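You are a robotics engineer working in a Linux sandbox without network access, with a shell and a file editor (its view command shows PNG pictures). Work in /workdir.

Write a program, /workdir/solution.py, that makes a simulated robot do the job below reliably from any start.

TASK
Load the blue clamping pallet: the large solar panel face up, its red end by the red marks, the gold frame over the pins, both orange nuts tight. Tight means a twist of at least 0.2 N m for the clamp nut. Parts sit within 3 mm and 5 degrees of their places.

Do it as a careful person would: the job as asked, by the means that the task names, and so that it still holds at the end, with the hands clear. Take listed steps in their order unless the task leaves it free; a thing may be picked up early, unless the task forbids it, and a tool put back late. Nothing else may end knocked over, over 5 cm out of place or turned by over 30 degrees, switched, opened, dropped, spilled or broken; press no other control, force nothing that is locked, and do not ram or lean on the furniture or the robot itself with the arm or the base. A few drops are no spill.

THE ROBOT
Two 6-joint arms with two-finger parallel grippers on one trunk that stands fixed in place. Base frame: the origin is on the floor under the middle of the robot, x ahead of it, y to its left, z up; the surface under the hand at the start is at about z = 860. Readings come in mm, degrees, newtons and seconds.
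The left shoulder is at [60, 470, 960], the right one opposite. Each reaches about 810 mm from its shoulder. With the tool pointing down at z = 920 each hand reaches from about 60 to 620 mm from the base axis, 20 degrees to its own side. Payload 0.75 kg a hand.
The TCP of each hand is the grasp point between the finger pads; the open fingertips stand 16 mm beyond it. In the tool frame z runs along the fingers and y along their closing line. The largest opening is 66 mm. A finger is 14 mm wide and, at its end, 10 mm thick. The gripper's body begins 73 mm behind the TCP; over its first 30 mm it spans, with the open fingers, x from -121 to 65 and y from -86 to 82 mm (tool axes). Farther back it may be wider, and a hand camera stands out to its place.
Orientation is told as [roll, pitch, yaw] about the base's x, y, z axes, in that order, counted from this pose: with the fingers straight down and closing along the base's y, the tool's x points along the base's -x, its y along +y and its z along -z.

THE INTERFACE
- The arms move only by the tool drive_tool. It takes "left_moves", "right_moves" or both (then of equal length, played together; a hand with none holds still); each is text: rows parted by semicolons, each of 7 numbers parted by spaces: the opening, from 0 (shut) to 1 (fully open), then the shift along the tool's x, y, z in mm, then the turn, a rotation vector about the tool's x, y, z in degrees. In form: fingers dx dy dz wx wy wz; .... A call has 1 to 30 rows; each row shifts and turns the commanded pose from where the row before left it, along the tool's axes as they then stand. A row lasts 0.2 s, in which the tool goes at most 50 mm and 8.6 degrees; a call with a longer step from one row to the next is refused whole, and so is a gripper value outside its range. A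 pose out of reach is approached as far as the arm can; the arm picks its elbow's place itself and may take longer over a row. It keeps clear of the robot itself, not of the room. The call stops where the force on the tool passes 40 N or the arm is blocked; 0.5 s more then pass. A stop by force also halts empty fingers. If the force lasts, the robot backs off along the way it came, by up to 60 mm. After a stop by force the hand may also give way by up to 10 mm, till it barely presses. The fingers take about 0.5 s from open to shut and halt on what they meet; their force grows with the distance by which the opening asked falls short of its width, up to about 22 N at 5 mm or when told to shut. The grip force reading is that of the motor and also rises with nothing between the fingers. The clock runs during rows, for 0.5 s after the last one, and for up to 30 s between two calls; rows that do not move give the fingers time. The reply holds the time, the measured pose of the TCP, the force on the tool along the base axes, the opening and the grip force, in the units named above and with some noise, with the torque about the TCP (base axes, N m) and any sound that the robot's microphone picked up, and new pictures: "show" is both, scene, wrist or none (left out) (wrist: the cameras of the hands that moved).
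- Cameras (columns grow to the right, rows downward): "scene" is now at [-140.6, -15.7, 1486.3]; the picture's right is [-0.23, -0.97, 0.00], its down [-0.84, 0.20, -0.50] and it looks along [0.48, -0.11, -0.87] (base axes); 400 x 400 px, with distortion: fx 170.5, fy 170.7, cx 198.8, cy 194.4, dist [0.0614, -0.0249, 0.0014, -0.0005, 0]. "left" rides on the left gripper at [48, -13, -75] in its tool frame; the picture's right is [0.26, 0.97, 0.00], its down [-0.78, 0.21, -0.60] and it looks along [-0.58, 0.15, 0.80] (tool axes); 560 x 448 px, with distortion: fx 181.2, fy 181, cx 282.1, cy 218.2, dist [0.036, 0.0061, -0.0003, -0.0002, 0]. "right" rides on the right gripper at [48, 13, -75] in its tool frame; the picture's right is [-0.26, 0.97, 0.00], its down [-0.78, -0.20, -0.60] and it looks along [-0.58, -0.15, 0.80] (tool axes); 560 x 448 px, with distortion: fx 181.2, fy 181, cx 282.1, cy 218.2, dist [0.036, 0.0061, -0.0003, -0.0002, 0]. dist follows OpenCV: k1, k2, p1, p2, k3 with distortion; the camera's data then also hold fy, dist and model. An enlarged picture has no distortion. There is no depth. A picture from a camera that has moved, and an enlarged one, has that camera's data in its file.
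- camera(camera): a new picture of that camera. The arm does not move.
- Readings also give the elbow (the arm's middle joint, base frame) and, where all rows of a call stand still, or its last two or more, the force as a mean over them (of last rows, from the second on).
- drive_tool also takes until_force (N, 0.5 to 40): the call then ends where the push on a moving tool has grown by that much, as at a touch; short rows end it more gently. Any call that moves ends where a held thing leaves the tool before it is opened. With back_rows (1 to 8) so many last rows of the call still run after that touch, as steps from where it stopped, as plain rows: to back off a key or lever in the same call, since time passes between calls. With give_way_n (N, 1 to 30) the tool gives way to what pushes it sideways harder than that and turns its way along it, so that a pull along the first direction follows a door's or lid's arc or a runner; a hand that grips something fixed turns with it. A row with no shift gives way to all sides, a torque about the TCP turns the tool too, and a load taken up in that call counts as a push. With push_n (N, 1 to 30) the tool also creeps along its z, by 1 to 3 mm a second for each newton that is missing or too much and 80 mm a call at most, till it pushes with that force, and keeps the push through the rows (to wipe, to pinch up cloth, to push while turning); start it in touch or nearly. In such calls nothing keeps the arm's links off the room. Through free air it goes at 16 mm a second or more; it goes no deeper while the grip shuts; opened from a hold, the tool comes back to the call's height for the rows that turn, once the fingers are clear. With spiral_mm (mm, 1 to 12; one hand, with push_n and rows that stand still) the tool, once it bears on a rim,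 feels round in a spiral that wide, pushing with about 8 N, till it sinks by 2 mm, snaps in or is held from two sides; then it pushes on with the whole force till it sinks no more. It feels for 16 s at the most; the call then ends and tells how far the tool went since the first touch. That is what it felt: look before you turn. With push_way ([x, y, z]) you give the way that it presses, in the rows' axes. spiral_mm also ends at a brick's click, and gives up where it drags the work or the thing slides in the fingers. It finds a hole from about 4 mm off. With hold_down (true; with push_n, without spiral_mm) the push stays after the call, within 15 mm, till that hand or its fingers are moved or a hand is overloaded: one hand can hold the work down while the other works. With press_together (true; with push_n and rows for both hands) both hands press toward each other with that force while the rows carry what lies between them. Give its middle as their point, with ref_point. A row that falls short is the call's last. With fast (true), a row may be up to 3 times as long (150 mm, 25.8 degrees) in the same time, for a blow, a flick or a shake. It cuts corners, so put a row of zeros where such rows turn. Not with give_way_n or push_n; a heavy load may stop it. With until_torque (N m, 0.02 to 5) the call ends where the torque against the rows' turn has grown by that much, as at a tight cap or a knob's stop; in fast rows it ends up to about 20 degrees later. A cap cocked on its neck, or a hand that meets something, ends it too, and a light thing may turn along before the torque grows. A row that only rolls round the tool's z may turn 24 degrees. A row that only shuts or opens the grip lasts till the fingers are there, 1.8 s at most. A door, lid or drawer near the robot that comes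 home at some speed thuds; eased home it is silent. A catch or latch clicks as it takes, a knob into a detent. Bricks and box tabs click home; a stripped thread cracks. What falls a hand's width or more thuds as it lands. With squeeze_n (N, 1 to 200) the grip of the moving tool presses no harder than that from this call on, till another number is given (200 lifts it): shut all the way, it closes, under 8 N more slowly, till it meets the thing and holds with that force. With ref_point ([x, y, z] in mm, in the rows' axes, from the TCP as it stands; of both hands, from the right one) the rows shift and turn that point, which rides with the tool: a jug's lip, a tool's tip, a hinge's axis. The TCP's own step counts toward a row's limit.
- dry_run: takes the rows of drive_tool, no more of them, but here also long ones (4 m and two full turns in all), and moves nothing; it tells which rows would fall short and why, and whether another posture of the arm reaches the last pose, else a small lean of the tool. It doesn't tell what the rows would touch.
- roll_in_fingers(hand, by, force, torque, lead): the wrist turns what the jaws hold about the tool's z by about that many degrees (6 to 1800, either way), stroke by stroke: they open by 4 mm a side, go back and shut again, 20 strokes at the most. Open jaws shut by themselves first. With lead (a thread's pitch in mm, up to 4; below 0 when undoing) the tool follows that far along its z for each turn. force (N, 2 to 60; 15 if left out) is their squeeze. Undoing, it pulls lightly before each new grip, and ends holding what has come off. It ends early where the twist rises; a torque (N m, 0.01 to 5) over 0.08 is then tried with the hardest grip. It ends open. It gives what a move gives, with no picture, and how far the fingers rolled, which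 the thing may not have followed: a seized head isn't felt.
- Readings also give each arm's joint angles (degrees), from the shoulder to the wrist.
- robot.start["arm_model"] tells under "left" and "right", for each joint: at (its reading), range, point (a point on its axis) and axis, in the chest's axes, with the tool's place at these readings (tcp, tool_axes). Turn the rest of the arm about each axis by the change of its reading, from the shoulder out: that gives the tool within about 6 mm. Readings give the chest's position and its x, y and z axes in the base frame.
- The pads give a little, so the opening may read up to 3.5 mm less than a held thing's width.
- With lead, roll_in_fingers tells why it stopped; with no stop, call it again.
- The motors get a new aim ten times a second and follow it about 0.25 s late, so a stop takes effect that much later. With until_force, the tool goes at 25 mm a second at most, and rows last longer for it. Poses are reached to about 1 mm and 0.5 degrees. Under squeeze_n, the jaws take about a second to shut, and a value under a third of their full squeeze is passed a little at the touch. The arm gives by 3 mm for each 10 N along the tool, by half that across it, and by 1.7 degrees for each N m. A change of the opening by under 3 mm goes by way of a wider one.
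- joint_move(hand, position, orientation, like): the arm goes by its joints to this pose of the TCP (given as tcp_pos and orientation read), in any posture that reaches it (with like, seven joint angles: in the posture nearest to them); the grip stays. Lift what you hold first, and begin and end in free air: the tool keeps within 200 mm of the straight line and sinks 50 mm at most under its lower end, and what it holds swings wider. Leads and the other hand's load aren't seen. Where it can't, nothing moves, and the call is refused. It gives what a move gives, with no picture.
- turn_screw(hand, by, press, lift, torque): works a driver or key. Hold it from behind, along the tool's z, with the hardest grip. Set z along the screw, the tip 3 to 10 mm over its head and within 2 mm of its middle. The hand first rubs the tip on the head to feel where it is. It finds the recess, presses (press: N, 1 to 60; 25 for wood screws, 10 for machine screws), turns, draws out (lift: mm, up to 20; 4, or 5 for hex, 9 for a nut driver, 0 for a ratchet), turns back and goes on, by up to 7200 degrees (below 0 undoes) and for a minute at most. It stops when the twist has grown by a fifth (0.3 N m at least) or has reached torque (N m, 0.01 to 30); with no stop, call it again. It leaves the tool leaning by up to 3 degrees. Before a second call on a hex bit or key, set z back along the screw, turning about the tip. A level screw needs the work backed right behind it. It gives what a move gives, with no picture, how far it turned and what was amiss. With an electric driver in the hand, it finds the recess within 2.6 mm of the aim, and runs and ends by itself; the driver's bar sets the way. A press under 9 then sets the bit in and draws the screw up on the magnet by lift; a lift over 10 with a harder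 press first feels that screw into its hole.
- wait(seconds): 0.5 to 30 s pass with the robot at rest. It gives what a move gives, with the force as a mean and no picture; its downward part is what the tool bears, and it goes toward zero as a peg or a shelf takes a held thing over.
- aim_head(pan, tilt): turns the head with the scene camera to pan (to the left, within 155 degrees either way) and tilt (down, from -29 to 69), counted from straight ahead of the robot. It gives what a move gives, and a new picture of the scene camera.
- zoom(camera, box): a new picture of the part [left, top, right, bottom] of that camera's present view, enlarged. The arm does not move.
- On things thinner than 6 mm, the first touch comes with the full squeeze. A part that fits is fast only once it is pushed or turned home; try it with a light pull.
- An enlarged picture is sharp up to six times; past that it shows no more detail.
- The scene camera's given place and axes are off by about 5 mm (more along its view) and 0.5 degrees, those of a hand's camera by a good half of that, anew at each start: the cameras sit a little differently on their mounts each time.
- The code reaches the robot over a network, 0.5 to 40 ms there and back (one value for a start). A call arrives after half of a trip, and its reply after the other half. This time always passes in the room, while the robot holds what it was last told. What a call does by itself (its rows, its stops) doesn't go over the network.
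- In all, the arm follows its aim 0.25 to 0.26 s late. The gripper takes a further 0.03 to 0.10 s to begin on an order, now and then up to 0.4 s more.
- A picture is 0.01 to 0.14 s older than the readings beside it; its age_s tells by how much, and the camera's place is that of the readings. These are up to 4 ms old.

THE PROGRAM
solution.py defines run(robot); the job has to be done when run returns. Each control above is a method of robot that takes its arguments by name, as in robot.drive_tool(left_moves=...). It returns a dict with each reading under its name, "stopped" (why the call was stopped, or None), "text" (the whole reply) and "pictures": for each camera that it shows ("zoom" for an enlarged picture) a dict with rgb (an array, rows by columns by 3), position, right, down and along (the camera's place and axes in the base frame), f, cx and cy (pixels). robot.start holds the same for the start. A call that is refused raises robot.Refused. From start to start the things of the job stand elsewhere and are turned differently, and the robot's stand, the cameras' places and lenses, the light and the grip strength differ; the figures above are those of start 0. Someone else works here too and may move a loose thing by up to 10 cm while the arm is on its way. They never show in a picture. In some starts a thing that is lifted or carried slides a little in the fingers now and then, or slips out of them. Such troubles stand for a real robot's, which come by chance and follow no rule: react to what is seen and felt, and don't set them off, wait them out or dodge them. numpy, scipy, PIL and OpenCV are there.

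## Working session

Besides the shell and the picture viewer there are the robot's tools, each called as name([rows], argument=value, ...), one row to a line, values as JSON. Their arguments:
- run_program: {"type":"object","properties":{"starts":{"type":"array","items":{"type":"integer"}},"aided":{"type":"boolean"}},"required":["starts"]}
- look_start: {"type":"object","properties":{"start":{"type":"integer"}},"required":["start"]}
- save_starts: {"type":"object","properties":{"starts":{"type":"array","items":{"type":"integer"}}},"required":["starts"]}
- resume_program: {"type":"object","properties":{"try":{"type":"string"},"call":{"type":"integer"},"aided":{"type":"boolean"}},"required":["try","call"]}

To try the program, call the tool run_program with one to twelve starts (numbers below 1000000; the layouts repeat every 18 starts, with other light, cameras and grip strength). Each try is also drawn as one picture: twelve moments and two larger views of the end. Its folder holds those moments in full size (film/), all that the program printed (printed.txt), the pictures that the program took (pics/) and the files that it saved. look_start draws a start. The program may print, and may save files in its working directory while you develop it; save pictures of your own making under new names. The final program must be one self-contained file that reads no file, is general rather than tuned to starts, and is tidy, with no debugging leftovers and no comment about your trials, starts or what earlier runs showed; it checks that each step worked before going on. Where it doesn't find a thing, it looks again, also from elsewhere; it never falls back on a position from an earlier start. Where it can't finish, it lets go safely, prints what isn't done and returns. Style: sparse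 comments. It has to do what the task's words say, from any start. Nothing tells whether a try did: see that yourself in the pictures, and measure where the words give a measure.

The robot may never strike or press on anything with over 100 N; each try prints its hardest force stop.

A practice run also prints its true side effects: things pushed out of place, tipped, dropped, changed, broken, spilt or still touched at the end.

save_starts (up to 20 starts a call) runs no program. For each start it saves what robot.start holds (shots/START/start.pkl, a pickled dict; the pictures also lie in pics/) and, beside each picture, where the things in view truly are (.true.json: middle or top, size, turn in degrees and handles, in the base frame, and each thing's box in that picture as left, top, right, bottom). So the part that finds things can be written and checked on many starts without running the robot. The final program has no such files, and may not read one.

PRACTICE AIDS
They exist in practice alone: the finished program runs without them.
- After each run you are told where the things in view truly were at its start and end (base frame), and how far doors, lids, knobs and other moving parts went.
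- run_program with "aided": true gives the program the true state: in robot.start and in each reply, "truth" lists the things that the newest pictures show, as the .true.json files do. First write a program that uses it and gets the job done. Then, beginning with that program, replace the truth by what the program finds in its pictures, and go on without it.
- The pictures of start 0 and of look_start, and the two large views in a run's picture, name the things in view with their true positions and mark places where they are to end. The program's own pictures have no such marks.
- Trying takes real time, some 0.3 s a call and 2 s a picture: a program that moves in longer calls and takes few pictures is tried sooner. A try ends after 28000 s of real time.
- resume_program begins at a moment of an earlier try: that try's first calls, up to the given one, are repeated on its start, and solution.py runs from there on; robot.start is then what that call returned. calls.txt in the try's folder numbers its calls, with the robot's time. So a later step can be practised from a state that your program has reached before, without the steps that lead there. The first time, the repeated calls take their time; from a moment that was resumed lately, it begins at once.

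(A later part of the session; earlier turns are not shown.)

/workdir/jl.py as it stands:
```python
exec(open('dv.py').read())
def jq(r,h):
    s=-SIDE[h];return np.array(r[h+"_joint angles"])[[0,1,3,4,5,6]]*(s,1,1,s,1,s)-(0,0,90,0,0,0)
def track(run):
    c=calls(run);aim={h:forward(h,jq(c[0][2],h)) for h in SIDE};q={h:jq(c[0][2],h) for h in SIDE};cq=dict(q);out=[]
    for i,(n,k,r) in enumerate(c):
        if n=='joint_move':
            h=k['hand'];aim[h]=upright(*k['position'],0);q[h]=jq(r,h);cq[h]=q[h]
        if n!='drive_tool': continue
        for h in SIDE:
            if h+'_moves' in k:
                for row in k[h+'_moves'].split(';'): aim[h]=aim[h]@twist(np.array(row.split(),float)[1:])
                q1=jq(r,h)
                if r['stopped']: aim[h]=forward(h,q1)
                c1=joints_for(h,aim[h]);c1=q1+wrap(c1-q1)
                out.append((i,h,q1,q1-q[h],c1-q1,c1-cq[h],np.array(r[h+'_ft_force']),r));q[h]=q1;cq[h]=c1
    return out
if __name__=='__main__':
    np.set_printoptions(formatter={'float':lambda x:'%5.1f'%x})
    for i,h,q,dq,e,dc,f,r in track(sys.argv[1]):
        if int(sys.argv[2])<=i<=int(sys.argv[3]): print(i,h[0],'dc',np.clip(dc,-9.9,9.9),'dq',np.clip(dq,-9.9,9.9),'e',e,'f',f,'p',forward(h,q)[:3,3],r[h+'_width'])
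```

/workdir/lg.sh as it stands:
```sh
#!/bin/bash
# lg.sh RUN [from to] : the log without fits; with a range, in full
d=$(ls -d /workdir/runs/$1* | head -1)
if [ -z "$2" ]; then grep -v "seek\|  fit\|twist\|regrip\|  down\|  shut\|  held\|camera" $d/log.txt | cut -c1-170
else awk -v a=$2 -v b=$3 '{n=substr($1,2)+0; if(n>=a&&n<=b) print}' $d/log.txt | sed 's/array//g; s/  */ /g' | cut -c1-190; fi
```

run_program(starts=[31,40,44,27,34,37], aided=true)

```text
start 31: the program ran to its end; ended at 955 s after 980 calls; force stops 0; side effects: none; picture: runs/042_start31/film.png
truly, at the start (base frame, mm): clamping pallet middle [373.0, -23.0, 878.0], turned -39.0 degrees; large solar panel middle [379.0, -253.0, 875.0], turned -50.0 degrees; clamp frame middle [369.0, 163.0, 864.0], turned 166.0 degrees; clamp nut middle [354.0, 253.0, 867.0], turned -78.0 degrees; clamp nut middle [446.0, 257.0, 867.0], turned -7.0 degrees; ribbed parts board middle [394.0, -236.0, 867.0], turned -85.0 degrees; emergency stop button middle [575.0, -80.0, 939.0], slid to 0.0 (shut 0.0, open 8.0); belt switch middle [575.0, 205.0, 924.0], turned to 50.0 degrees (shut 0.0, open 100.0); stopper switch middle [575.0, 150.0, 924.0], turned to 0.0 degrees (shut 0.0, open 90.0); main switch middle [575.0, -15.0, 923.0], turned to 90.0 degrees (shut 0.0, open 90.0); clamp switch middle [575.0, 95.0, 924.0], turned to 0.0 degrees (shut 0.0, open 90.0); wiping sponge middle [550.0, -172.0, 871.0]; reset button middle [575.0, 40.0, 917.0], slid to -0.0 (shut 0.0, open 4.0); ink pad middle [553.0, -250.0, 865.0], turned -90.0 degrees; rubber stamp middle [555.0, -312.0, 890.0], turned -2.0 degrees
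truly, at the end (base frame, mm): clamping pallet middle [373.0, -14.0, 878.0], turned -22.0 degrees; large solar panel middle [373.0, -13.0, 879.0], turned -22.0 degrees; clamp frame middle [373.0, -13.0, 885.0], turned -23.0 degrees; clamp nut middle [430.0, -37.0, 896.0], turned 50.0 degrees; clamp nut middle [317.0, 9.0, 896.0], turned -102.0 degrees; ribbed parts board middle [394.0, -236.0, 867.0], turned -85.0 degrees; rubber stamp middle [555.0, -312.0, 890.0], turned -2.0 degrees; ink pad middle [553.0, -250.0, 865.0], turned -90.0 degrees; belt switch middle [575.0, 205.0, 924.0], turned to 50.0 degrees (shut 0.0, open 100.0); wiping sponge middle [550.0, -172.0, 871.0]; stopper switch middle [575.0, 150.0, 924.0], turned to 0.0 degrees (shut 0.0, open 90.0)
truly, parts that move: emergency stop button slides from 0 (shut) to 8 (open) mm: 0 at the start, 0 to 0 on the way, 0 at the end; belt switch turns from 0 (shut) to 100 (open) degrees: 50 at the start, 50 to 50 on the way, 50 at the end; stopper switch turns from 0 (shut) to 90 (open) degrees: 0 at the start, 0 to 0 on the way, 0 at the end; main switch turns from 0 (shut) to 90 (open) degrees: 90 at the start, 90 to 90 on the way, 90 at the end; clamp switch turns from 0 (shut) to 90 (open) degrees: 0 at the start, 0 to 0 on the way, 0 at the end; reset button slides from 0 (shut) to 4 (open) mm: -0 at the start, -0 to -0 on the way, -0 at the end; test button slides from 0 (shut) to 4 (open) mm: -0 at the start, -0 to -0 on the way, -0 at the end
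0 troubles:  || The pallet is loaded and both nuts are tight.

start 40: the program ran to its end; ended at 1370 s after 1303 calls; force stops 0; side effects: none; picture: runs/042_start40/film.png
truly, at the start (base frame, mm): clamping pallet middle [552.0, -3.0, 878.0], turned -124.0 degrees; large solar panel middle [457.0, -212.0, 871.0], turned -21.0 degrees; clamp frame middle [565.0, 171.0, 864.0], turned 179.0 degrees; clamp nut middle [489.0, 254.0, 867.0], turned 125.0 degrees; clamp nut middle [423.0, 270.0, 867.0], turned -144.0 degrees; ribbed parts board middle [504.0, -215.0, 867.0], turned -88.0 degrees
truly, at the end (base frame, mm): clamping pallet middle [441.0, -35.0, 878.0], turned -99.0 degrees; large solar panel middle [442.0, -35.0, 879.0], turned -99.0 degrees; clamp frame middle [442.0, -35.0, 885.0], turned -99.0 degrees; clamp nut middle [432.0, -95.0, 896.0], turned -2.0 degrees; clamp nut middle [451.0, 25.0, 896.0], turned 114.0 degrees; ribbed parts board middle [504.0, -216.0, 867.0], turned -88.0 degrees
truly, parts that move: belt switch turns from 0 (shut) to 100 (open) degrees: 50 at the start, 50 to 50 on the way, 50 at the end; stopper switch turns from 0 (shut) to 90 (open) degrees: 0 at the start, 0 to 0 on the way, 0 at the end; emergency stop button slides from 0 (shut) to 8 (open) mm: 0 at the start, 0 to 0 on the way, 0 at the end; main switch turns from 0 (shut) to 90 (open) degrees: 90 at the start, 90 to 90 on the way, 90 at the end; reset button slides from 0 (shut) to 4 (open) mm: -0 at the start, -0 to -0 on the way, -0 at the end; clamp switch turns from 0 (shut) to 90 (open) degrees: 0 at the start, 0 to 0 on the way, 0 at the end; supplies cupboard door turns from 0 (shut) to 110 (open) degrees: 0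 at the start, 0 to 0 on the way, 0 at the end; test button slides from 0 (shut) to 4 (open) mm: -0 at the start, -0 to -0 on the way, -0 at the end
12 troubles: #54 panel is not where it was | #165 right arm does not follow | #356 frame does not go into its place | #452 frame does not go into its place || The pallet is loaded and both nuts are tight.

start 44: the program ran to its end; ended at 1094 s after 1111 calls; force stops 0; side effects: none; picture: runs/042_start44/film.png
truly, at the start (base frame, mm): clamping pallet middle [471.0, -78.0, 878.0], turned -103.0 degrees; large solar panel middle [449.0, -280.0, 869.0], turned 99.0 degrees; clamp frame middle [508.0, 84.0, 864.0], turned -9.0 degrees; clamp nut middle [445.0, 210.0, 867.0], turned 85.0 degrees; clamp nut middle [551.0, 226.0, 867.0], turned -142.0 degrees; ribbed parts board middle [512.0, -289.0, 867.0], turned -67.0 degrees; belt switch middle [675.0, 155.0, 924.0], turned to 50.0 degrees (shut 0.0, open 100.0); stopper switch middle [675.0, 100.0, 924.0], turned to 0.0 degrees (shut 0.0, open 90.0); clamp switch middle [675.0, 45.0, 924.0], turned to 0.0 degrees (shut 0.0, open 90.0); emergency stop button middle [675.0, -130.0, 939.0], slid to 0.0 (shut 0.0, open 8.0); main switch middle [675.0, -65.0, 923.0], turned to 90.0 degrees (shut 0.0, open 90.0)
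truly, at the end (base frame, mm): clamping pallet middle [459.0, -70.0, 878.0], turned -109.0 degrees; large solar panel middle [460.0, -69.0, 880.0], turned -109.0 degrees; clamp frame middle [459.0, -70.0, 885.0], turned -110.0 degrees; clamp nut middle [439.0, -127.0, 898.0], turned -105.0 degrees; clamp nut middle [479.0, -12.0, 895.0], turned -117.0 degrees; ribbed parts board middle [513.0, -289.0, 867.0], turned -67.0 degrees; rubber stamp middle [655.0, -362.0, 890.0], turned -2.0 degrees; ink pad middle [653.0, -300.0, 865.0], turned -90.0 degrees
truly, parts that move: belt switch turns from 0 (shut) to 100 (open) degrees: 50 at the start, 50 to 50 on the way, 50 at the end; stopper switch turns from 0 (shut) to 90 (open) degrees: 0 at the start, 0 to 0 on the way, 0 at the end; clamp switch turns from 0 (shut) to 90 (open) degrees: 0 at the start, 0 to 0 on the way, 0 at the end; emergency stop button slides from 0 (shut) to 8 (open) mm: 0 at the start, 0 to 0 on the way, 0 at the end; main switch turns from 0 (shut) to 90 (open) degrees: 90 at the start, 90 to 90 on the way, 90 at the end; reset button slides from 0 (shut) to 4 (open) mm: -0 at the start, -0 to -0 on the way, -0 at the end; supplies cupboard door turns from 0 (shut) to 110 (open) degrees: 0 at the start, 0 to 0 on the way, 0 at the end; test button slides from 0 (shut) to 4 (open) mm: -0 at the start, -0 to -0 on the way, -0 at the end
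7 troubles: #168 frame does not go into its place | #236 frame does not go into its place | #284 left arm was stopped: stopped in row 12 (left hand): th | #360 frame does not go into its place || The pallet is loaded and both nuts are tight.

start 27: the program ran to its end; ended at 890 s after 876 calls; force stops 0; side effects: none; picture: runs/042_start27/film.png
truly, at the start (base frame, mm): clamping pallet middle [474.0, 65.0, 878.0], turned 15.0 degrees; large solar panel middle [428.0, -95.0, 871.0], turned -149.0 degrees; clamp frame middle [478.0, 246.0, 864.0], turned 16.0 degrees; clamp nut middle [399.0, 375.0, 867.0], turned -143.0 degrees; clamp nut middle [494.0, 444.0, 867.0], turned 171.0 degrees; ribbed parts board middle [492.0, -122.0, 867.0], turned -71.0 degrees; emergency stop button middle [675.0, 20.0, 939.0], slid to 0.0 (shut 0.0, open 8.0); wiping sponge middle [650.0, -72.0, 871.0]; main switch middle [675.0, 85.0, 923.0], turned to 90.0 degrees (shut 0.0, open 90.0); ink pad middle [653.0, -150.0, 865.0], turned -90.0 degrees; rubber stamp middle [655.0, -212.0, 890.0], turned -2.0 degrees
truly, at the end (base frame, mm): clamping pallet middle [475.0, 65.0, 878.0], turned 21.0 degrees; large solar panel middle [474.0, 65.0, 880.0], turned 21.0 degrees; clamp frame middle [476.0, 65.0, 885.0], turned 20.0 degrees; clamp nut middle [532.0, 86.0, 897.0], turned -126.0 degrees; clamp nut middle [418.0, 43.0, 895.0], turned 175.0 degrees; belt switch middle [675.0, 305.0, 924.0], turned to 50.0 degrees (shut 0.0, open 100.0); ribbed parts board middle [492.0, -122.0, 867.0], turned -71.0 degrees; stopper switch middle [675.0, 250.0, 924.0], turned to 0.0 degrees (shut 0.0, open 90.0)
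truly, parts that move: emergency stop button slides from 0 (shut) to 8 (open) mm: 0 at the start, 0 to 0 on the way, 0 at the end; main switch turns from 0 (shut) to 90 (open) degrees: 90 at the start, 90 to 90 on the way, 90 at the end; reset button slides from 0 (shut) to 4 (open) mm: -0 at the start, -0 to -0 on the way, -0 at the end; belt switch turns from 0 (shut) to 100 (open) degrees: 50 at the start, 50 to 50 on the way, 50 at the end; stopper switch turns from 0 (shut) to 90 (open) degrees: 0 at the start, 0 to 0 on the way, 0 at the end; clamp switch turns from 0 (shut) to 90 (open) degrees: 0 at the start, 0 to 0 on the way, 0 at the end; supplies cupboard door turns from 0 (shut) to 110 (open) degrees: 0 at the start, 0 to 0 on the way, 0 at the end; test button slides from 0 (shut) to 4 (open) mm: -0 at the start, -0 to -0 on the way, -0 at the end
1 troubles: #298 nut is not where it was || The pallet is loaded and both nuts are tight.

start 34: the program ran to its end; ended at 809 s after 813 calls; force stops 0; side effects: none; picture: runs/042_start34/film.png
truly, at the start (base frame, mm): clamping pallet middle [376.0, 121.0, 878.0], turned -148.0 degrees; large solar panel middle [400.0, -38.0, 869.0], turned -92.0 degrees; clamp frame middle [351.0, 278.0, 864.0], turned 160.0 degrees; clamp nut middle [372.0, 414.0, 867.0], turned 83.0 degrees; clamp nut middle [475.0, 316.0, 867.0], turned -120.0 degrees; belt switch middle [575.0, 305.0, 924.0], turned to 50.0 degrees (shut 0.0, open 100.0); stopper switch middle [575.0, 250.0, 924.0], turned to 0.0 degrees (shut 0.0, open 90.0); clamp switch middle [575.0, 195.0, 924.0], turned to 0.0 degrees (shut 0.0, open 90.0); rubber stamp middle [555.0, -212.0, 890.0], turned -2.0 degrees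; ink pad middle [553.0, -150.0, 865.0], turned -90.0 degrees; main switch middle [575.0, 85.0, 923.0], turned to 90.0 degrees (shut 0.0, open 90.0); ribbed parts board middle [363.0, -96.0, 867.0], turned -59.0 degrees; pass bin middle [680.0, -165.0, 877.0], turned -90.0 degrees
truly, at the end (base frame, mm): clamping pallet middle [367.0, 117.0, 878.0], turned -151.0 degrees; large solar panel middle [367.0, 117.0, 879.0], turned -150.0 degrees; clamp frame middle [366.0, 117.0, 885.0], turned -150.0 degrees; clamp nut middle [420.0, 146.0, 896.0], turned 152.0 degrees; clamp nut middle [314.0, 87.0, 896.0], turned 40.0 degrees; belt switch middle [575.0, 305.0, 924.0], turned to 50.0 degrees (shut 0.0, open 100.0); stopper switch middle [575.0, 250.0, 924.0], turned to 0.0 degrees (shut 0.0, open 90.0); rubber stamp middle [555.0, -212.0, 890.0], turned -2.0 degrees; clamp switch middle [575.0, 195.0, 924.0], turned to 0.0 degrees (shut 0.0, open 90.0); ribbed parts board middle [363.0, -96.0, 867.0], turned -59.0 degrees; reset button middle [575.0, 140.0, 917.0], slid to -0.0 (shut 0.0, open 4.0); ink pad middle [553.0, -150.0, 865.0], turned -90.0 degrees
truly, parts that move: belt switch turns from 0 (shut) to 100 (open) degrees: 50 at the start, 50 to 50 on the way, 50 at the end; stopper switch turns from 0 (shut) to 90 (open) degrees: 0 at the start, 0 to 0 on the way, 0 at the end; clamp switch turns from 0 (shut) to 90 (open) degrees: 0 at the start, 0 to 0 on the way, 0 at the end; main switch turns from 0 (shut) to 90 (open) degrees: 90 at the start, 90 to 90 on the way, 90 at the end; reset button slides from 0 (shut) to 4 (open) mm: -0 at the start, -0 to -0 on the way, -0 at the end; emergency stop button slides from 0 (shut) to 8 (open) mm: 0 at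 the start, 0 to 0 on the way, 0 at the end; test button slides from 0 (shut) to 4 (open) mm: -0 at the start, -0 to -0 on the way, -0 at the end
0 troubles:  || The pallet is loaded and both nuts are tight.

start 37: the program ran to its end; ended at 1121 s after 1066 calls; force stops 0; side effects: none; picture: runs/042_start37/film.png
truly, at the start (base frame, mm): clamping pallet middle [426.0, 39.0, 878.0], turned -78.0 degrees; large solar panel middle [403.0, -198.0, 872.0], turned 76.0 degrees; clamp frame middle [551.0, 50.0, 864.0], turned 79.0 degrees; clamp nut middle [447.0, 208.0, 867.0], turned -37.0 degrees; clamp nut middle [573.0, 273.0, 867.0], turned -64.0 degrees; ribbed parts board middle [453.0, -185.0, 867.0], turned -116.0 degrees; clamp switch middle [675.0, 145.0, 924.0], turned to 0.0 degrees (shut 0.0, open 90.0); stopper switch middle [675.0, 200.0, 924.0], turned to 0.0 degrees (shut 0.0, open 90.0); emergency stop button middle [675.0, -30.0, 939.0], slid to 0.0 (shut 0.0, open 8.0); reset button middle [675.0, 90.0, 917.0], slid to -0.0 (shut 0.0, open 4.0); belt switch middle [675.0, 255.0, 924.0], turned to 50.0 degrees (shut 0.0, open 100.0); wiping sponge middle [650.0, -122.0, 871.0]; main switch middle [675.0, 35.0, 923.0], turned to 90.0 degrees (shut 0.0, open 90.0); ink pad middle [653.0, -200.0, 865.0], turned -90.0 degrees
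truly, at the end (base frame, mm): clamping pallet middle [415.0, 34.0, 878.0], turned -83.0 degrees; large solar panel middle [415.0, 34.0, 880.0], turned -83.0 degrees; clamp frame middle [416.0, 33.0, 885.0], turned -83.0 degrees; clamp nut middle [423.0, -27.0, 897.0], turned 115.0 degrees; clamp nut middle [408.0, 94.0, 895.0], turned 141.0 degrees; ribbed parts board middle [453.0, -185.0, 867.0], turned -116.0 degrees; rubber stamp middle [655.0, -262.0, 890.0], turned -2.0 degrees; belt switch middle [675.0, 255.0, 924.0], turned to 50.0 degrees (shut 0.0, open 100.0)
truly, parts that move: clamp switch turns from 0 (shut) to 90 (open) degrees: 0 at the start, 0 to 0 on the way, 0 at the end; stopper switch turns from 0 (shut) to 90 (open) degrees: 0 at the start, 0 to 0 on the way, 0 at the end; emergency stop button slides from 0 (shut) to 8 (open) mm: 0 at the start, 0 to 0 on the way, 0 at the end; reset button slides from 0 (shut) to 4 (open) mm: -0 at the start, -0 to -0 on the way, -0 at the end; belt switch turns from 0 (shut) to 100 (open) degrees: 50 at the start, 50 to 50 on the way, 50 at the end; main switch turns from 0 (shut) to 90 (open) degrees: 90 at the start, 90 to 90 on the way, 90 at the end; test button slides from 0 (shut) to 4 (open) mm: -0 at the start, -0 to -0 on the way, -0 at the end; supplies cupboard door turns from 0 (shut) to 110 (open) degrees: 0 at the start, 0 to 0 on the way, 0 at the end
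7 troubles: #113 panel is not held | #149 panel is not held | #180 panel is not where it was | #206 panel is not where it was || The pallet is loaded and both nuts are tight.
```

```bash
cd /workdir; for s in 31 40 44 27 34 37; do echo == $s; grep -h "TIGHT\|BRACE" runs/042_start$s/log.txt | cut -c1-110; done
```

```text
== 31
#459   BRACE left 23.9 [-0.03  0.57  1.38  0.42  0.16 -0.05] [2.3 0.1 4.7]
#485 TIGHT 0.0 False 0.05 [0.53 1.42]
#506 TIGHT 0.06 False 0.02 [-1.91  2.52]
#527 TIGHT 0.05 False 0.01 [-1.66  2.89]
#549 TIGHT 0.05 False 0.02 [-1.09  1.17]
#571 TIGHT 0.07 False 0.01 [-1.67  2.23]
#590 TIGHT 0.15 False 0.02 [-2.07  2.06]
#624 TIGHT 0.31 True 0.02 [-3.04  3.12]
#641 TIGHT 0.25 True 0.02 [-2.29  2.67]
#658 TIGHT 0.25 True 0.02 [-3.53  2.91]
#673 TIGHT 0.28 True 0.02 [-2.55  3.57]
#728   BRACE right 24.2 [-1.08  0.35 -0.09 -0.15  0.57  0.2 ] [1.6 1.  2.2]
#768 TIGHT 0.24 False 0.05 [ 0.33 -0.5 ]
#784 TIGHT 0.28 True 0.05 [ 0.93 -1.8 ]
#797 TIGHT 0.2 True 0.05 [-0.19 -1.07]
#832 TIGHT 0.36 False 0.04 [ 2.24 -2.51]
#869 TIGHT 0.22 False 0.04 [ 1.35 -1.32]
#906 TIGHT 0.23 False 0.04 [ 1.17 -0.65]
#939 TIGHT 0.32 True 0.03 [0.87 1.07]
== 40
#828   BRACE right 23.6 [ 0.57  0.37  1.08 -0.27  0.27 -0.36] [2.  2.  3.1]
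#856 TIGHT 0.04 False 0.05 [-0.85 -0.99]
#876 TIGHT 0.03 False 0.05 [-0.83 -2.47]
#899 TIGHT 0.01 False 0.04 [-1.66 -2.73]
#925 TIGHT 0.07 False 0.03 [-0.77 -3.33]
#949 TIGHT 0.06 False 0.03 [-0.33 -1.65]
#974 TIGHT 0.28 False 0.01 [-0.41 -3.31]
#1002 TIGHT 0.43 True 0.01 [ 0.54 -3.79]
#1058   BRACE left 23.9 [-1.72 -1.58  0.61 -0.02  0.39 -0.04] [-0.6  0.3  2. ]
#1098 TIGHT 0.28 False 0.05 [-0.71  0.33]
#1112 TIGHT 0.32 True 0.04 [-1.69 -1.17]
== 44
#789   BRACE right 24.1 [-0.25  0.93  1.47  0.13  0.15  0.55] [-0.8 -1.6  2.2]
#820 TIGHT 0.03 False 0.05 [ 0.03 -0.26]
#840 TIGHT 0.01 False 0.05 [0.98 0.75]
#861 TIGHT 0.03 False 0.04 [-1.43  0.99]
#883 TIGHT 0.07 False 0.04 [-1.48  1.7 ]
#914 TIGHT 0.3 False 0.04 [-1.08  2.02]
#932 TIGHT 0.29 True 0.04 [ 0.18 -0.15]
#954 TIGHT 0.46 True 0.04 [ 1.08 -1.77]
#1015   BRACE left 23.5 [-0.29 -0.91  1.36  0.03 -0.22 -0.04] [-0.2  0.5  3.4]
#1050 TIGHT 0.43 False 0.05 [-0.87 -2.37]
#1073 TIGHT 0.34 True 0.05 [1.16 0.28]
== 27
#443   BRACE right 23.5 [ 0.25  0.56  1.29  0.2   0.08 -0.32] [2.3 1.4 2.2]
#474 TIGHT 0.0 False 0.05 [ 0.04 -0.6 ]
#496 TIGHT 0.02 False 0.05 [ 0.3  -0.38]
#516 TIGHT 0.03 False 0.04 [-2.05  0.46]
#537 TIGHT 0.04 False 0.04 [-1.84  1.77]
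#564 TIGHT 0.28 True 0.04 [ 0.95 -0.19]
#586 TIGHT 0.36 True 0.04 [0.97 2.94]
#646   BRACE right 23.5 [ 1.83 -0.09  1.68 -0.03 -0.22 -0.53] [-7.1 -5.9 -0.4]
#671 TIGHT 0.01 False 0.04 [ 1.44 -0.45]
#689 TIGHT 0.03 False 0.04 [ 1.6  -0.92]
#710 TIGHT 0.24 False 0.04 [ 2.71 -1.42]
#745 TIGHT 0.28 False 0.04 [4.15 0.59]
#777 TIGHT 0.38 False 0.03 [6.07 1.53]
#800 TIGHT 0.39 True 0.03 [4.6  0.58]
== 34
#348   BRACE right 23.5 [ 0.34  0.73 -0.67 -0.2  -0.05  0.19] [1.7 4.  3.5]
#382 TIGHT 0.04 False 0.05 [ 2.13 -1.89]
#407 TIGHT 0.03 False 0.05 [ 2.85 -2.94]
#435 TIGHT 0.06 False 0.03 [ 2.75 -1.26]
#459 TIGHT 0.06 False 0.03 [ 1.74 -1.13]
#483 TIGHT 0.04 False 0.03 [ 4.07 -1.94]
#498 TIGHT 0.1 False 0.03 [ 0.78 -0.32]
#517 TIGHT 0.42 True 0.03 [ 3.04 -1.95]
#585   BRACE right 24.0 [-3.74 -0.04 -0.8  -0.09  0.68  0.64] [2.2 1.2 2.7]
#613 TIGHT 0.07 False 0.03 [ 4.55 -1.05]
#636 TIGHT 0.1 False 0.03 [ 3.95 -1.08]
#660 TIGHT 0.15 False 0.03 [ 6.22 -0.1 ]
#692 TIGHT 0.24 False 0.02 [4.93 0.46]
#708 TIGHT 0.0 False 0.03 [ 1.62 -0.58]
#743 TIGHT 0.35 False 0.02 [7.92 0.26]
#765 TIGHT 0.45 True 0.02 [ 5.43 -1.1 ]
== 37
#724   BRACE right 23.7 [-0.99  0.1  -0.13 -0.16  0.5   0.11] [-1.  -1.7  1. ]
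#755 TIGHT 0.01 False 0.05 [ 0.42 -1.13]
#775 TIGHT 0.03 False 0.03 [-0.71 -1.06]
#795 TIGHT 0.06 False 0.02 [-1.84 -0.1 ]
#815 TIGHT 0.04 False 0.02 [-2.09  1.01]
#837 TIGHT 0.02 False 0.02 [-2.17  1.07]
#861 TIGHT 0.11 False 0.02 [-0.84 -0.06]
#899 TIGHT 0.48 True 0.01 [-1.28  1.91]
#959   BRACE left 23.3 [-0.47  0.69 -0.72  0.62  0.61  0.16] [ 3.  -0.7  4. ]
#985 TIGHT 0.0 False 0.05 [1.66 1.35]
#1010 TIGHT 0.35 False 0.05 [-1.37  2.47]
#1024 TIGHT 0.33 True 0.04 [0.22 1.85]
```

```bash
cd /workdir && cat tw.py tz.py; for s in 44 27; do echo == $s; python3 tw.py 042_start$s | cut -c1-260; done
```

```text
# tw.py RUN [n]: raw twist readings by stroke: T(width){nut advance}
exec(open('jl.py').read().split("if __name__")[0])
import re
run=sys.argv[1];c=calls(run);L=open(glob.glob('runs/%s*/log.txt'%run)[0]).read()
tw={int(i):l for i,l in re.findall(r'#(\d+)    twist (.*)',L)}
T={i:(h,q,e,r) for i,h,q,dq,e,dc,f,r in track(run)}
def ny(r,h):
    p=[t for t in r.get('truth',[]) if t['name']=='clamping pallet'];n=[t for t in r.get('truth',[]) if t['name']=='clamp nut']
    if not p or not n: return np.nan
    t=min(n,key=lambda t:np.linalg.norm(np.subtract(t['centre'],r[h+'_tcp_pos'])));return t['yaw']-p[0]['yaw']
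line=[];last=None;out=[];tot=0;y0=None
for i in sorted(tw):
    h,q,e,r=T[i]
    if last!=i-1:
        if line: out.append(' '.join(line))
        line=['#%d %s F%.0f'%(i,h[0],r[h+'_gripper_force'])]
    y=ny(r,h);d=0 if y0 is None else -wrap(y-y0);y0=y
    line.append('%d'%(100*r[h+'_wrist_torque'][2])+('[%.1f]'%r[h+'_width'] if last!=i-1 or abs(r[h+'_width']-w)>.15 else '')+('{%d}'%d if d==d else ''));w=r[h+'_width'] if '[' in line[-1] else w;last=i
out.append(' '.join(line))
for l in out:
    if max(int(v) for v in re.findall(r' (-?\d+)',l))>13: print(l)
import pickle,glob,sys
for run in sys.argv[1:]:
    c=pickle.load(open(glob.glob('runs/%s*/calls.pkl'%run)[0],'rb'))
    last=None
    for i,(n,k,r) in enumerate(c):
        t=r.get('truth')
        if not t: continue
        f=[x for x in t if x['name']=='clamp frame']
        if not f or f[0]['centre'][2]<880 or f[0]['centre'][2]>890: continue
        p=[x for x in t if x['name']=='large solar panel']
        s=(f[0]['tilt'],tuple(f[0]['foot_top_z']),tuple(sorted((x['foot_top_z'][0],x['tilt']) for x in t if x['name']=='clamp nut' and 885<x['centre'][2]<899)), p and tuple(p[0]['foot_top_z']))
        if s!=last: print(run,i,s)
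        last=s
== 44
#897 l F33 9[24.1]{19} 8{20} 16{20} 26{19} 16{7} 16[23.8]{6} 26{5} 23{6} 23{5} 16[23.6]{2} 23{3} 23[23.3]{5} 25{5} 28{6} 27{5} 26{6} 28{6} 34{6}
#930 l F33 25[24.0]{0} 19[23.3]{0} 33[23.5]{3}
#948 l F33 25[23.9]{3} 22{1} 13{1} 28[23.2]{1} 32{5} 40{5} 50[23.7]{-1}
#1035 r F33 10[24.0]{167} 17{18} 34{18} 33{6} 48{4} 6{6} 6{6} 32{2} 9[23.8]{6} 31[23.3]{4} 32{5} 42{4} 8{7} 10{6} 2{7} 7{5}
#1065 r F33 15[23.8]{8} 28{5} 10{7} 12{6} 14{6} 14{6} 15{6} 16{6} 39[24.1]{4}
== 27
#553 l F29 14[23.7]{18} 7{20} 18{20} 16{20} 25{20} 25{6} 26{6} 28{6} 26{4} 26{6} 26{6} 32[23.9]{5}
#577 l F29 15[24.0]{1} 14{0} 33[23.8]{1} 38{4} 38{6} 37{5} 40{5} 35{2} 28{1} 22[24.1]{0}
#702 l F29 3[24.2]{19} 11{20} 15{19} 22{17} 19{7} 28{6} 25{6} 22{5} 27{7}
#727 l F29 13[23.7]{0} 18{0} 28{5} 30{6} 25[23.5]{5} 30{6} 28{6} 31{6} 26{6} 28{6} 30{5} 31{5} 25{6} 28{6} 27{6} 32{6} 30{6} 27{5} 30{6}
#759 l F28 31[24.1]{4} 21{0} 13[23.9]{1} 20[23.6]{0} 37{1} 32{5} 33{6} 32{6} 35{5} 35{5} 34{6} 34{6} 36{6} 35{5} 38{6} 41{6} 35{6} 31{6} 36{5}
#791 l F29 17[24.1]{1} 13[23.5]{0} 28{0} 38{2} 38{6} 38{4} 34{6} 40{5} 42{6} 34[24.1]{1}
```

```bash
cd /workdir && python3 tz.py 042_start44 | tail -32 | cut -c1-150; python3 tz.py 042_start27 | tail -12| cut -c1-150; python3 tz.py 042_start37 | tail -12| cut -c1-150;  python3 tz.py 042_start34 | tail -6| cut -c1-150
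```

```text
042_start44 851 (0, (881.0, 889.0), ((889.0, 0), (891.0, 0)), (878.0, 881.0))
042_start44 883 (0, (881.0, 890.0), ((889.0, 0), (891.0, 0)), (878.0, 881.0))
042_start44 884 (0, (880.0, 890.0), ((889.0, 0), (891.0, 0)), (878.0, 881.0))
042_start44 885 (1, (880.0, 890.0), ((889.0, 0), (891.0, 0)), (878.0, 881.0))
042_start44 898 (1, (880.0, 890.0), ((888.0, 0), (891.0, 0)), (878.0, 881.0))
042_start44 899 (1, (880.0, 890.0), ((888.0, 0), (891.0, 0)), (878.0, 882.0))
042_start44 900 (1, (880.0, 891.0), ((888.0, 0), (891.0, 0)), (878.0, 881.0))
042_start44 904 (1, (880.0, 891.0), ((888.0, 0), (891.0, 0)), (878.0, 882.0))
042_start44 961 (1, (880.0, 890.0), ((888.0, 1), (891.0, 0)), (878.0, 882.0))
042_start44 970 (1, (880.0, 891.0), ((888.0, 1), (891.0, 0)), (878.0, 882.0))
042_start44 972 (1, (880.0, 890.0), ((888.0, 1), (891.0, 0)), (878.0, 882.0))
042_start44 977 (1, (880.0, 891.0), ((888.0, 1), (891.0, 0)), (878.0, 882.0))
042_start44 978 (1, (880.0, 890.0), ((888.0, 1), (891.0, 0)), (878.0, 882.0))
042_start44 980 (1, (880.0, 891.0), ((888.0, 1), (891.0, 0)), (878.0, 882.0))
042_start44 983 (1, (880.0, 890.0), ((888.0, 1), (891.0, 0)), (878.0, 882.0))
042_start44 988 (1, (880.0, 891.0), ((888.0, 1), (891.0, 0)), (878.0, 882.0))
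042_start44 1032 (1, (880.0, 891.0), ((888.0, 1), (891.0, 0)), (878.0, 881.0))
042_start44 1033 (1, (880.0, 891.0), ((888.0, 1), (891.0, 0)), (878.0, 882.0))
042_start44 1035 (1, (880.0, 891.0), ((888.0, 0), (891.0, 0)), (878.0, 882.0))
042_start44 1037 (1, (880.0, 891.0), ((888.0, 1), (891.0, 0)), (878.0, 881.0))
042_start44 1040 (1, (880.0, 891.0), ((888.0, 1), (891.0, 0)), (878.0, 882.0))
042_start44 1042 (1, (880.0, 891.0), ((888.0, 1), (891.0, 0)), (878.0, 881.0))
042_start44 1047 (1, (880.0, 891.0), ((888.0, 1), (891.0, 0)), (878.0, 882.0))
042_start44 1050 (1, (880.0, 890.0), ((888.0, 1), (891.0, 0)), (878.0, 882.0))
042_start44 1052 (1, (880.0, 891.0), ((888.0, 1), (891.0, 0)), (878.0, 881.0))
042_start44 1053 (1, (880.0, 891.0), ((888.0, 1), (891.0, 0)), (878.0, 882.0))
042_start44 1065 (1, (880.0, 891.0), ((888.0, 1), (891.0, 0)), (878.0, 881.0))
042_start44 1067 (1, (880.0, 891.0), ((888.0, 0), (891.0, 0)), (878.0, 882.0))
042_start44 1073 (1, (880.0, 891.0), ((888.0, 1), (891.0, 0)), (878.0, 881.0))
042_start44 1075 (1, (880.0, 891.0), ((888.0, 0), (891.0, 0)), (878.0, 882.0))
042_start44 1076 (1, (880.0, 890.0), ((888.0, 1), (891.0, 0)), (878.0, 882.0))
042_start44 1077 (1, (880.0, 891.0), ((888.0, 1), (891.0, 0)), (878.0, 882.0))
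042_start27 596 (1, (880.0, 890.0), ((888.0, 1), (891.0, 0)), (878.0, 882.0))
042_start27 599 (1, (880.0, 891.0), ((888.0, 1), (891.0, 0)), (878.0, 882.0))
042_start27 600 (1, (880.0, 890.0), ((888.0, 1), (891.0, 0)), (878.0, 882.0))
042_start27 602 (1, (880.0, 891.0), ((888.0, 1), (891.0, 0)), (878.0, 882.0))
042_start27 605 (1, (880.0, 890.0), ((888.0, 1), (891.0, 0)), (878.0, 882.0))
042_start27 606 (1, (880.0, 891.0), ((888.0, 1), (891.0, 0)), (878.0, 882.0))
042_start27 607 (1, (880.0, 890.0), ((888.0, 1), (891.0, 0)), (878.0, 882.0))
042_start27 612 (1, (880.0, 891.0), ((888.0, 1), (891.0, 0)), (878.0, 882.0))
042_start27 672 (1, (880.0, 891.0), ((888.0, 1), (891.0, 0)), (878.0, 883.0))
042_start27 673 (1, (880.0, 891.0), ((888.0, 1), (891.0, 0)), (878.0, 882.0))
042_start27 705 (1, (880.0, 891.0), ((888.0, 1), (890.0, 0)), (878.0, 882.0))
042_start27 732 (1, (880.0, 890.0), ((888.0, 1), (890.0, 0)), (878.0, 882.0))
042_start37 916 (1, (880.0, 890.0), ((888.0, 1), (891.0, 0)), (878.0, 882.0))
042_start37 917 (1, (880.0, 891.0), ((888.0, 1), (891.0, 0)), (878.0, 882.0))
042_start37 918 (1, (880.0, 890.0), ((888.0, 1), (891.0, 0)), (878.0, 882.0))
042_start37 919 (1, (880.0, 891.0), ((888.0, 1), (891.0, 0)), (878.0, 882.0))
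042_start37 921 (1, (880.0, 890.0), ((888.0, 1), (891.0, 0)), (878.0, 882.0))
042_start37 926 (1, (880.0, 891.0), ((888.0, 1), (891.0, 0)), (878.0, 882.0))
042_start37 927 (1, (880.0, 890.0), ((888.0, 1), (891.0, 0)), (878.0, 882.0))
042_start37 930 (1, (880.0, 891.0), ((888.0, 1), (891.0, 0)), (878.0, 882.0))
042_start37 999 (1, (880.0, 891.0), ((888.0, 1), (890.0, 0)), (878.0, 882.0))
042_start37 1002 (1, (880.0, 890.0), ((888.0, 1), (890.0, 0)), (878.0, 882.0))
042_start37 1055 (1, (880.0, 891.0), ((888.0, 1), (890.0, 0)), (878.0, 882.0))
042_start37 1057 (1, (880.0, 890.0), ((888.0, 1), (890.0, 0)), (878.0, 882.0))
042_start34 656 (0, (880.0, 890.0), ((888.0, 0), (890.0, 0)), (878.0, 881.0))
042_start34 657 (0, (881.0, 890.0), ((888.0, 0), (890.0, 0)), (878.0, 881.0))
042_start34 659 (0, (881.0, 890.0), ((888.0, 0), (889.0, 0)), (878.0, 881.0))
042_start34 676 (0, (881.0, 890.0), ((889.0, 0), (889.0, 0)), (878.0, 881.0))
042_start34 677 (0, (881.0, 890.0), ((888.0, 0), (889.0, 0)), (878.0, 881.0))
042_start34 678 (0, (881.0, 889.0), ((889.0, 0), (889.0, 0)), (878.0, 881.0))
```

```bash
cd /workdir && cat jl.py; ./lg.sh 042_start44 1015 1080
```

```text
exec(open('dv.py').read())
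def jq(r,h):
    s=-SIDE[h];return np.array(r[h+"_joint angles"])[[0,1,3,4,5,6]]*(s,1,1,s,1,s)-(0,0,90,0,0,0)
def track(run):
    c=calls(run);aim={h:forward(h,jq(c[0][2],h)) for h in SIDE};q={h:jq(c[0][2],h) for h in SIDE};cq=dict(q);out=[]
    for i,(n,k,r) in enumerate(c):
        if n=='joint_move':
            h=k['hand'];aim[h]=upright(*k['position'],0);q[h]=jq(r,h);cq[h]=q[h]
        if n!='drive_tool': continue
        for h in SIDE:
            if h+'_moves' in k:
                for row in k[h+'_moves'].split(';'): aim[h]=aim[h]@twist(np.array(row.split(),float)[1:])
                q1=jq(r,h)
                if r['stopped']: aim[h]=forward(h,q1)
                c1=joints_for(h,aim[h]);c1=q1+wrap(c1-q1)
                out.append((i,h,q1,q1-q[h],c1-q1,c1-cq[h],np.array(r[h+'_ft_force']),r));q[h]=q1;cq[h]=c1
    return out
if __name__=='__main__':
    np.set_printoptions(formatter={'float':lambda x:'%5.1f'%x})
    for i,h,q,dq,e,dc,f,r in track(sys.argv[1]):
        if int(sys.argv[2])<=i<=int(sys.argv[3]): print(i,h[0],'dc',np.clip(dc,-9.9,9.9),'dq',np.clip(dq,-9.9,9.9),'e',e,'f',f,'p',forward(h,q)[:3,3],r[h+'_width'])
#1015 BRACE left 23.5 [-0.29 -0.91 1.36 0.03 -0.22 -0.04] [-0.2 0.5 3.4]
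#1016 TAKE nut right 9 [ 0. 0. 5. 0. 0. 90.]
#1018 seek nut [(0.85, ([413.73, -66.95, 31.45, 0. ]))]
#1018 fit nut 216 136 1.0 [416.7 -67.98 30.76 -94.09 -0.2 0.62] [0.09 0.19 0.35 0.2 0.2 0.2 ]
#1019 fit nut 217 136 0.94 [416.43 -68.39 30.91 -94.09 -0.2 0.62] [0.08 0.18 0.33 0.2 0.2 0.2 ]
#1020 fit nut 218 139 0.97 [416.06 -68.82 31.19 -94.09 -0.2 0.62] [0.08 0.18 0.32 0.2 0.2 0.2 ]
#1027 seek nut [(0.78, ([414.06, -66.82, 31.19, 0. ]))]
#1027 fit nut 219 110 0.76 [417.07 -66.92 29.57 -94.09 -0.2 0.62] [0.1 0.2 0.29 0.2 0.2 0.2 ]
#1031 regrip [-0.35 0.73 1. -0.02 0.08 0.13]
#1035 twist 38 T 0.05 w 24.0 ('true', [414.0, -7.0, 878.0], -93.0) (898.0, 163.0) (895.0, -10.0)
#1036 twist 58 T 0.12 w 24.0 ('true', [415.0, -7.0, 878.0], -94.0) (898.0, 145.0) (895.0, -10.0)
#1037 twist 77 T 0.29 w 24.0 ('true', [415.0, -8.0, 878.0], -95.0) (898.0, 127.0) (895.0, -10.0)
#1038 twist 83 T 0.28 w 24.0 ('true', [415.0, -8.0, 878.0], -95.0) (898.0, 121.0) (895.0, -10.0)
#1039 twist 89 T 0.43 w 24.0 ('true', [416.0, -8.0, 878.0], -95.0) (898.0, 117.0) (895.0, -10.0)
#1040 twist 96 T 0.01 w 24.0 ('true', [415.0, -9.0, 878.0], -95.0) (898.0, 111.0) (895.0, -10.0)
#1041 twist 102 T 0.01 w 24.0 ('true', [415.0, -9.0, 878.0], -95.0) (898.0, 105.0) (895.0, -10.0)
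#1042 twist 108 T 0.27 w 23.9 ('true', [415.0, -9.0, 878.0], -95.0) (898.0, 103.0) (895.0, -10.0)
#1043 twist 114 T 0.04 w 23.8 ('true', [415.0, -9.0, 878.0], -95.0) (898.0, 97.0) (895.0, -10.0)
#1044 twist 119 T 0.26 w 23.3 ('true', [415.0, -9.0, 878.0], -95.0) (898.0, 93.0) (895.0, -10.0)
#1045 twist 125 T 0.27 w 23.3 ('true', [415.0, -9.0, 878.0], -95.0) (898.0, 88.0) (895.0, -10.0)
#1046 twist 131 T 0.37 w 23.3 ('true', [415.0, -9.0, 878.0], -96.0) (898.0, 84.0) (895.0, -9.0)
#1047 twist 138 T 0.03 w 23.3 ('true', [415.0, -9.0, 878.0], -96.0) (898.0, 77.0) (895.0, -9.0)
#1048 twist 144 T 0.05 w 23.3 ('true', [415.0, -9.0, 878.0], -96.0) (898.0, 71.0) (895.0, -9.0)
#1049 twist 151 T -0.03 w 23.3 ('true', [415.0, -9.0, 878.0], -96.0) (898.0, 64.0) (895.0, -9.0)
#1050 twist 156 T 0.02 w 23.3 ('true', [415.0, -9.0, 878.0], -96.0) (898.0, 59.0) (895.0, -9.0)
#1050 TIGHT 0.43 False 0.05 [-0.87 -2.37]
#1057 seek nut [(0.75, ([412.58, -71.44, 29.57, 0. ]))]
#1057 fit nut 220 115 0.8 [415.88 -70.01 29.02 0. -0.6 -0.23] [0.17 0.08 0.25 0.2 0.2 0.2 ]
#1059 regrip [-0.51 0.21 0.02 0.06 0.02 0.17]
#1065 twist 24 T 0.10 w 23.8 ('true', [416.0, -6.0, 878.0], -94.0) (898.0, 51.0) (895.0, -9.0)
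#1066 twist 30 T 0.23 w 23.8 ('true', [416.0, -6.0, 878.0], -94.0) (898.0, 46.0) (895.0, -9.0)
#1067 twist 36 T 0.05 w 23.8 ('true', [416.0, -6.0, 878.0], -94.0) (898.0, 39.0) (895.0, -9.0)
#1068 twist 42 T 0.07 w 23.8 ('true', [416.0, -6.0, 878.0], -94.0) (898.0, 33.0) (895.0, -9.0)
#1069 twist 48 T 0.09 w 23.8 ('true', [416.0, -6.0, 878.0], -94.0) (898.0, 27.0) (895.0, -9.0)
#1070 twist 54 T 0.09 w 23.8 ('true', [416.0, -6.0, 878.0], -94.0) (898.0, 21.0) (895.0, -9.0)
#1071 twist 60 T 0.10 w 23.8 ('true', [416.0, -6.0, 878.0], -94.0) (898.0, 15.0) (895.0, -9.0)
#1072 twist 66 T 0.11 w 23.8 ('true', [416.0, -6.0, 878.0], -94.0) (898.0, 9.0) (895.0, -9.0)
#1073 twist 71 T 0.34 w 24.1 ('true', [416.0, -6.0, 878.0], -95.0) (898.0, 5.0) (895.0, -9.0)
#1073 TIGHT 0.34 True 0.05 [1.16 0.28]
```

```bash
cd /workdir && for s in 31 40 34 37; do echo == $s; python3 tw.py 042_start$s | cut -c1-300; done; python3 jl.py 042_start44 1034 1050 | cut -c1-200
```

```text
== 31
#584 r F28 6[24.1]{19} 8{20} 11{20} 9{20} 15{20} 15{20} 17{8}
#610 r F28 19[23.5]{4} 19{6} 21{6} 23{6} 24{6} 24{6} 21{6} 21{6} 28{6} 28{5} 26{5} 33{7} 32{5} 26{4} 24[24.1]{2}
#639 r F28 24[23.8]{1} 27{1} 21[24.1]{1}
#658 r F28 27[24.2]{2}
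#673 r F28 30[24.0]{1}
#750 l F28 15[24.3]{-63} 21{18} 21{5} 26{6} 24{6} 28{6} 19{6} 24{5} 28{6} 28{6} 28{6} 28{6} 27{5} 25{3} 17[23.7]{1} 23{-1} 28{5} 27{6} 26{6}
#782 l F28 33[23.8]{4} 31{6} 26[24.1]{6}
#797 l F27 25[23.7]{0}
#809 l F28 17[24.0]{0} 28{3} 28{5} 28{6} 27{6} 26{6} 30{6} 28{6} 30{4} 30{6} 30{6} 32{6} 31{6} 32{5} 34{7} 36{5} 37{6} 39{6} 35{5} 36{6} 40{6} 40{5} 39{5} 38{6}
#846 l F28 26[24.1]{1} 19[23.8]{1} 7[23.5]{0} 13{3} 19{5} 12{6} 12{6} 13{6} 16{6} 19{6} 14{6} 14{6} 13{6} 14{6} 15{5} 15{6} 18{6} 21{6} 17{6} 16{6} 22{6} 17{5} 21{6} 16{6}
#883 l F28 14[24.2]{6} 25{6} 17{6} 21{6} 21{5} 25{7} 16{5} 16{7} 22{6} 21{5} 17{7} 19{5} 19{6} 21{6} 18{6} 20{7} 22{6} 21{6} 19{6} 27{5} 19{7} 20{6} 21{5} 22[24.4]{6}
#918 l F28 16[23.8]{1} 25[23.6]{2} 26{4} 23{6} 25{5} 22{5} 20{6} 21{6} 28{6} 21{5} 23{8} 26{4} 23{6} 31{6} 23{6} 24{6} 27{6} 28{6} 21{6} 28{5} 30{6} 35[23.9]{1}
== 40
#965 l F32 5[23.7]{22} 1{20} 6{20} 2{20} 13{20} 9{20} 12{20} 20{20} 17{6} 28{5}
#991 l F34 28[24.0]{6} 27{6} 30{6} 28{5} 33{5} 34{5} 30{2} 18[23.8]{1} 28[23.5]{0} 37{3} 36{6} 44{6}
#1079 r F33 26[23.4]{8} 28{6} 28{5} 26{6} 28{5} 28{6} 31{5} 27{6} 26{6} 27{6} 28{6} 31{5} 33{5} 28{6} 28{5} 31{6} 28{6} 30{6} 32{6} 31{6}
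#1111 r F33 15[23.3]{0} 36[23.7]{0}
== 34
#511 l F29 26[24.1]{16} 31{0} 23[23.9]{0} 30[23.6]{1} 42{3} 43{3} 45[24.1]{1}
#654 l F29 7[23.6]{21} 5{20} 10{18} 10{21} 18{19} 18{19} 14[23.4]{11}
#678 l F29 13[24.0]{23} 16{20} 17{18} 18{5} 13{6} 16{6} 23{5} 24{6} 22{5} 21{6} 26{6} 26{6} 18[23.8]{3} 22[23.4]{1} 25{5}
#725 l F29 22[24.0]{18} 19[23.7]{0} 24{4} 19{5} 26{6} 21{6} 28{4} 28{6} 24{6} 30{6} 28{6} 30{5} 32{6} 33{5} 37{6} 26{6} 28{6} 36{4} 30{7}
#761 l F30 35[23.5]{2} 35{6} 34{4} 47{4} 45[23.9]{1}
== 37
#875 l F32 34[23.4]{4} 23{7} 20{5} 15{6} 14{7} 20{5} 24{6} 15{6} 23{6} 26{6} 31{6} 25{6} 24{6} 24{6} 28{6} 26{6} 28{6} 28{6} 32{6} 28{6} 37{5} 27{8} 34{5} 49{6} 43{6}
#999 r F33 4[23.4]{18} 4{20} 1{20} 11{19} 26{20} 26{6} 23{5} 28{6} 31{5} 32{6} 36{5} 40{5}
#1024 r F33 37[24.1]{5}
1034 r dc [  0.1  -0.3   2.2   0.0  -1.6  -0.0] dq [  0.0  -0.5   1.1   0.0  -1.1   0.0] e [  0.2  -0.9   0.8  -0.0  -0.4   0.2] f [ 10.0  10.5  13.6] p [408.4 -70.0 906.5] 24.0
1035 r dc [  0.0  -0.0   0.0  -0.0  -0.0   9.9] dq [  0.0  -0.1   0.2  -0.1  -0.3   9.9] e [  0.2  -0.8   0.6   0.1  -0.1   1.1] f [ 10.2  11.5  12.9] p [408.8 -70.0 906.4] 24.0
1036 r dc [  0.0   0.0   0.0   0.0   0.0   9.9] dq [  0.1   0.0   0.0  -0.1   0.0   9.9] e [  0.1  -0.8   0.6   0.2  -0.1   1.2] f [  1.9   1.5   6.2] p [408.4 -69.6 906.4] 24.0
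1037 r dc [ -0.0   0.0  -0.0  -0.0   0.0   9.9] dq [ -0.1   0.0  -0.1   0.1   0.0   9.9] e [  0.2  -0.8   0.7   0.1  -0.1   2.2] f [ -2.2  -3.7   5.3] p [409.1 -69.7 906.9] 24.0
1038 r dc [  0.0   0.0   0.0  -0.0   0.0   6.0] dq [  0.0   0.0   0.0  -0.1   0.0   6.6] e [  0.2  -0.8   0.7   0.2  -0.1   1.6] f [  6.9   6.8  10.4] p [409.4 -69.9 906.9] 24.0
1039 r dc [  0.0  -0.0   0.0   0.0  -0.0   6.0] dq [  0.1  -0.1   0.1  -0.2   0.0   5.7] e [  0.1  -0.7   0.6   0.4  -0.1   1.9] f [ 11.9  12.0  13.2] p [409.0 -70.0 907.3] 24.0
1040 r dc [ -0.0   0.0   0.0   0.0   0.0   6.0] dq [ -0.1   0.0   0.0   0.2   0.0   7.2] e [  0.2  -0.7   0.6   0.2  -0.1   0.7] f [ -4.3  -4.3   2.6] p [409.1 -70.2 907.3] 24.0
1041 r dc [  0.0   0.0   0.0   0.0   0.0   6.0] dq [  0.0   0.0   0.0   0.0   0.0   6.2] e [  0.2  -0.7   0.6   0.2  -0.1   0.5] f [ -0.4   0.3   6.2] p [409.1 -70.2 907.3] 24.0
1042 r dc [  0.0   0.0   0.0  -0.0   0.0   6.0] dq [  0.0   0.0   0.0  -0.2   0.0   5.2] e [  0.2  -0.7   0.6   0.4  -0.1   1.3] f [  5.3   4.9  10.7] p [409.7 -70.6 907.3] 23.9
1043 r dc [ -0.0   0.0   0.0   0.0   0.0   6.0] dq [ -0.1   0.0   0.0   0.3   0.0   6.4] e [  0.3  -0.7   0.6   0.1  -0.1   0.9] f [  7.6   6.3  12.6] p [409.6 -70.6 907.4] 23.8
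1044 r dc [  0.0   0.0   0.0  -0.0  -0.0   6.0] dq [  0.0   0.0   0.0  -0.1   0.0   5.1] e [  0.3  -0.7   0.6   0.2  -0.1   1.8] f [  5.1   4.5  11.3] p [409.8 -70.8 907.3] 23.3
1045 r dc [  0.0   0.0  -0.0  -0.0   0.0   6.0] dq [  0.0   0.0   0.1  -0.1   0.0   6.1] e [  0.3  -0.7   0.5   0.3  -0.1   1.7] f [  4.1   2.1   9.9] p [409.8 -71.3 906.8] 23.3
1046 r dc [  0.0  -0.0   0.0   0.0  -0.0   6.0] dq [  0.0  -0.3   0.4   0.0  -0.3   5.7] e [  0.3  -0.4   0.1   0.3   0.2   2.0] f [ -2.2  -4.7   5.5] p [409.5 -71.7 907.5] 23.3
1047 r dc [  0.0   0.0  -0.0   0.0   0.0   6.0] dq [  0.0   0.1  -0.1   0.0   0.1   7.6] e [  0.3  -0.5   0.2   0.3   0.1   0.4] f [  6.3   5.0  12.0] p [409.5 -71.7 907.1] 23.3
1048 r dc [  0.0   0.0   0.0   0.0   0.0   6.0] dq [  0.0   0.0   0.0   0.0   0.0   5.8] e [  0.3  -0.5   0.2   0.3   0.1   0.6] f [  2.5   0.6   9.5] p [409.5 -71.7 907.1] 23.3
1049 r dc [  0.0   0.0   0.0  -0.0   0.0   6.0] dq [  0.0   0.0   0.0  -0.1   0.0   6.4] e [  0.3  -0.5   0.2   0.4   0.1   0.2] f [ -6.8  -9.7   3.7] p [409.8 -71.9 907.1] 23.3
1050 r dc [  0.0   0.0   0.0   0.0   0.0   6.0] dq [  0.0   0.0   0.0   0.2   0.0   5.4] e [  0.3  -0.5   0.2   0.2   0.1   0.8] f [ -0.2  -1.9   6.4] p [409.3 -71.4 907.1] 23.3
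```

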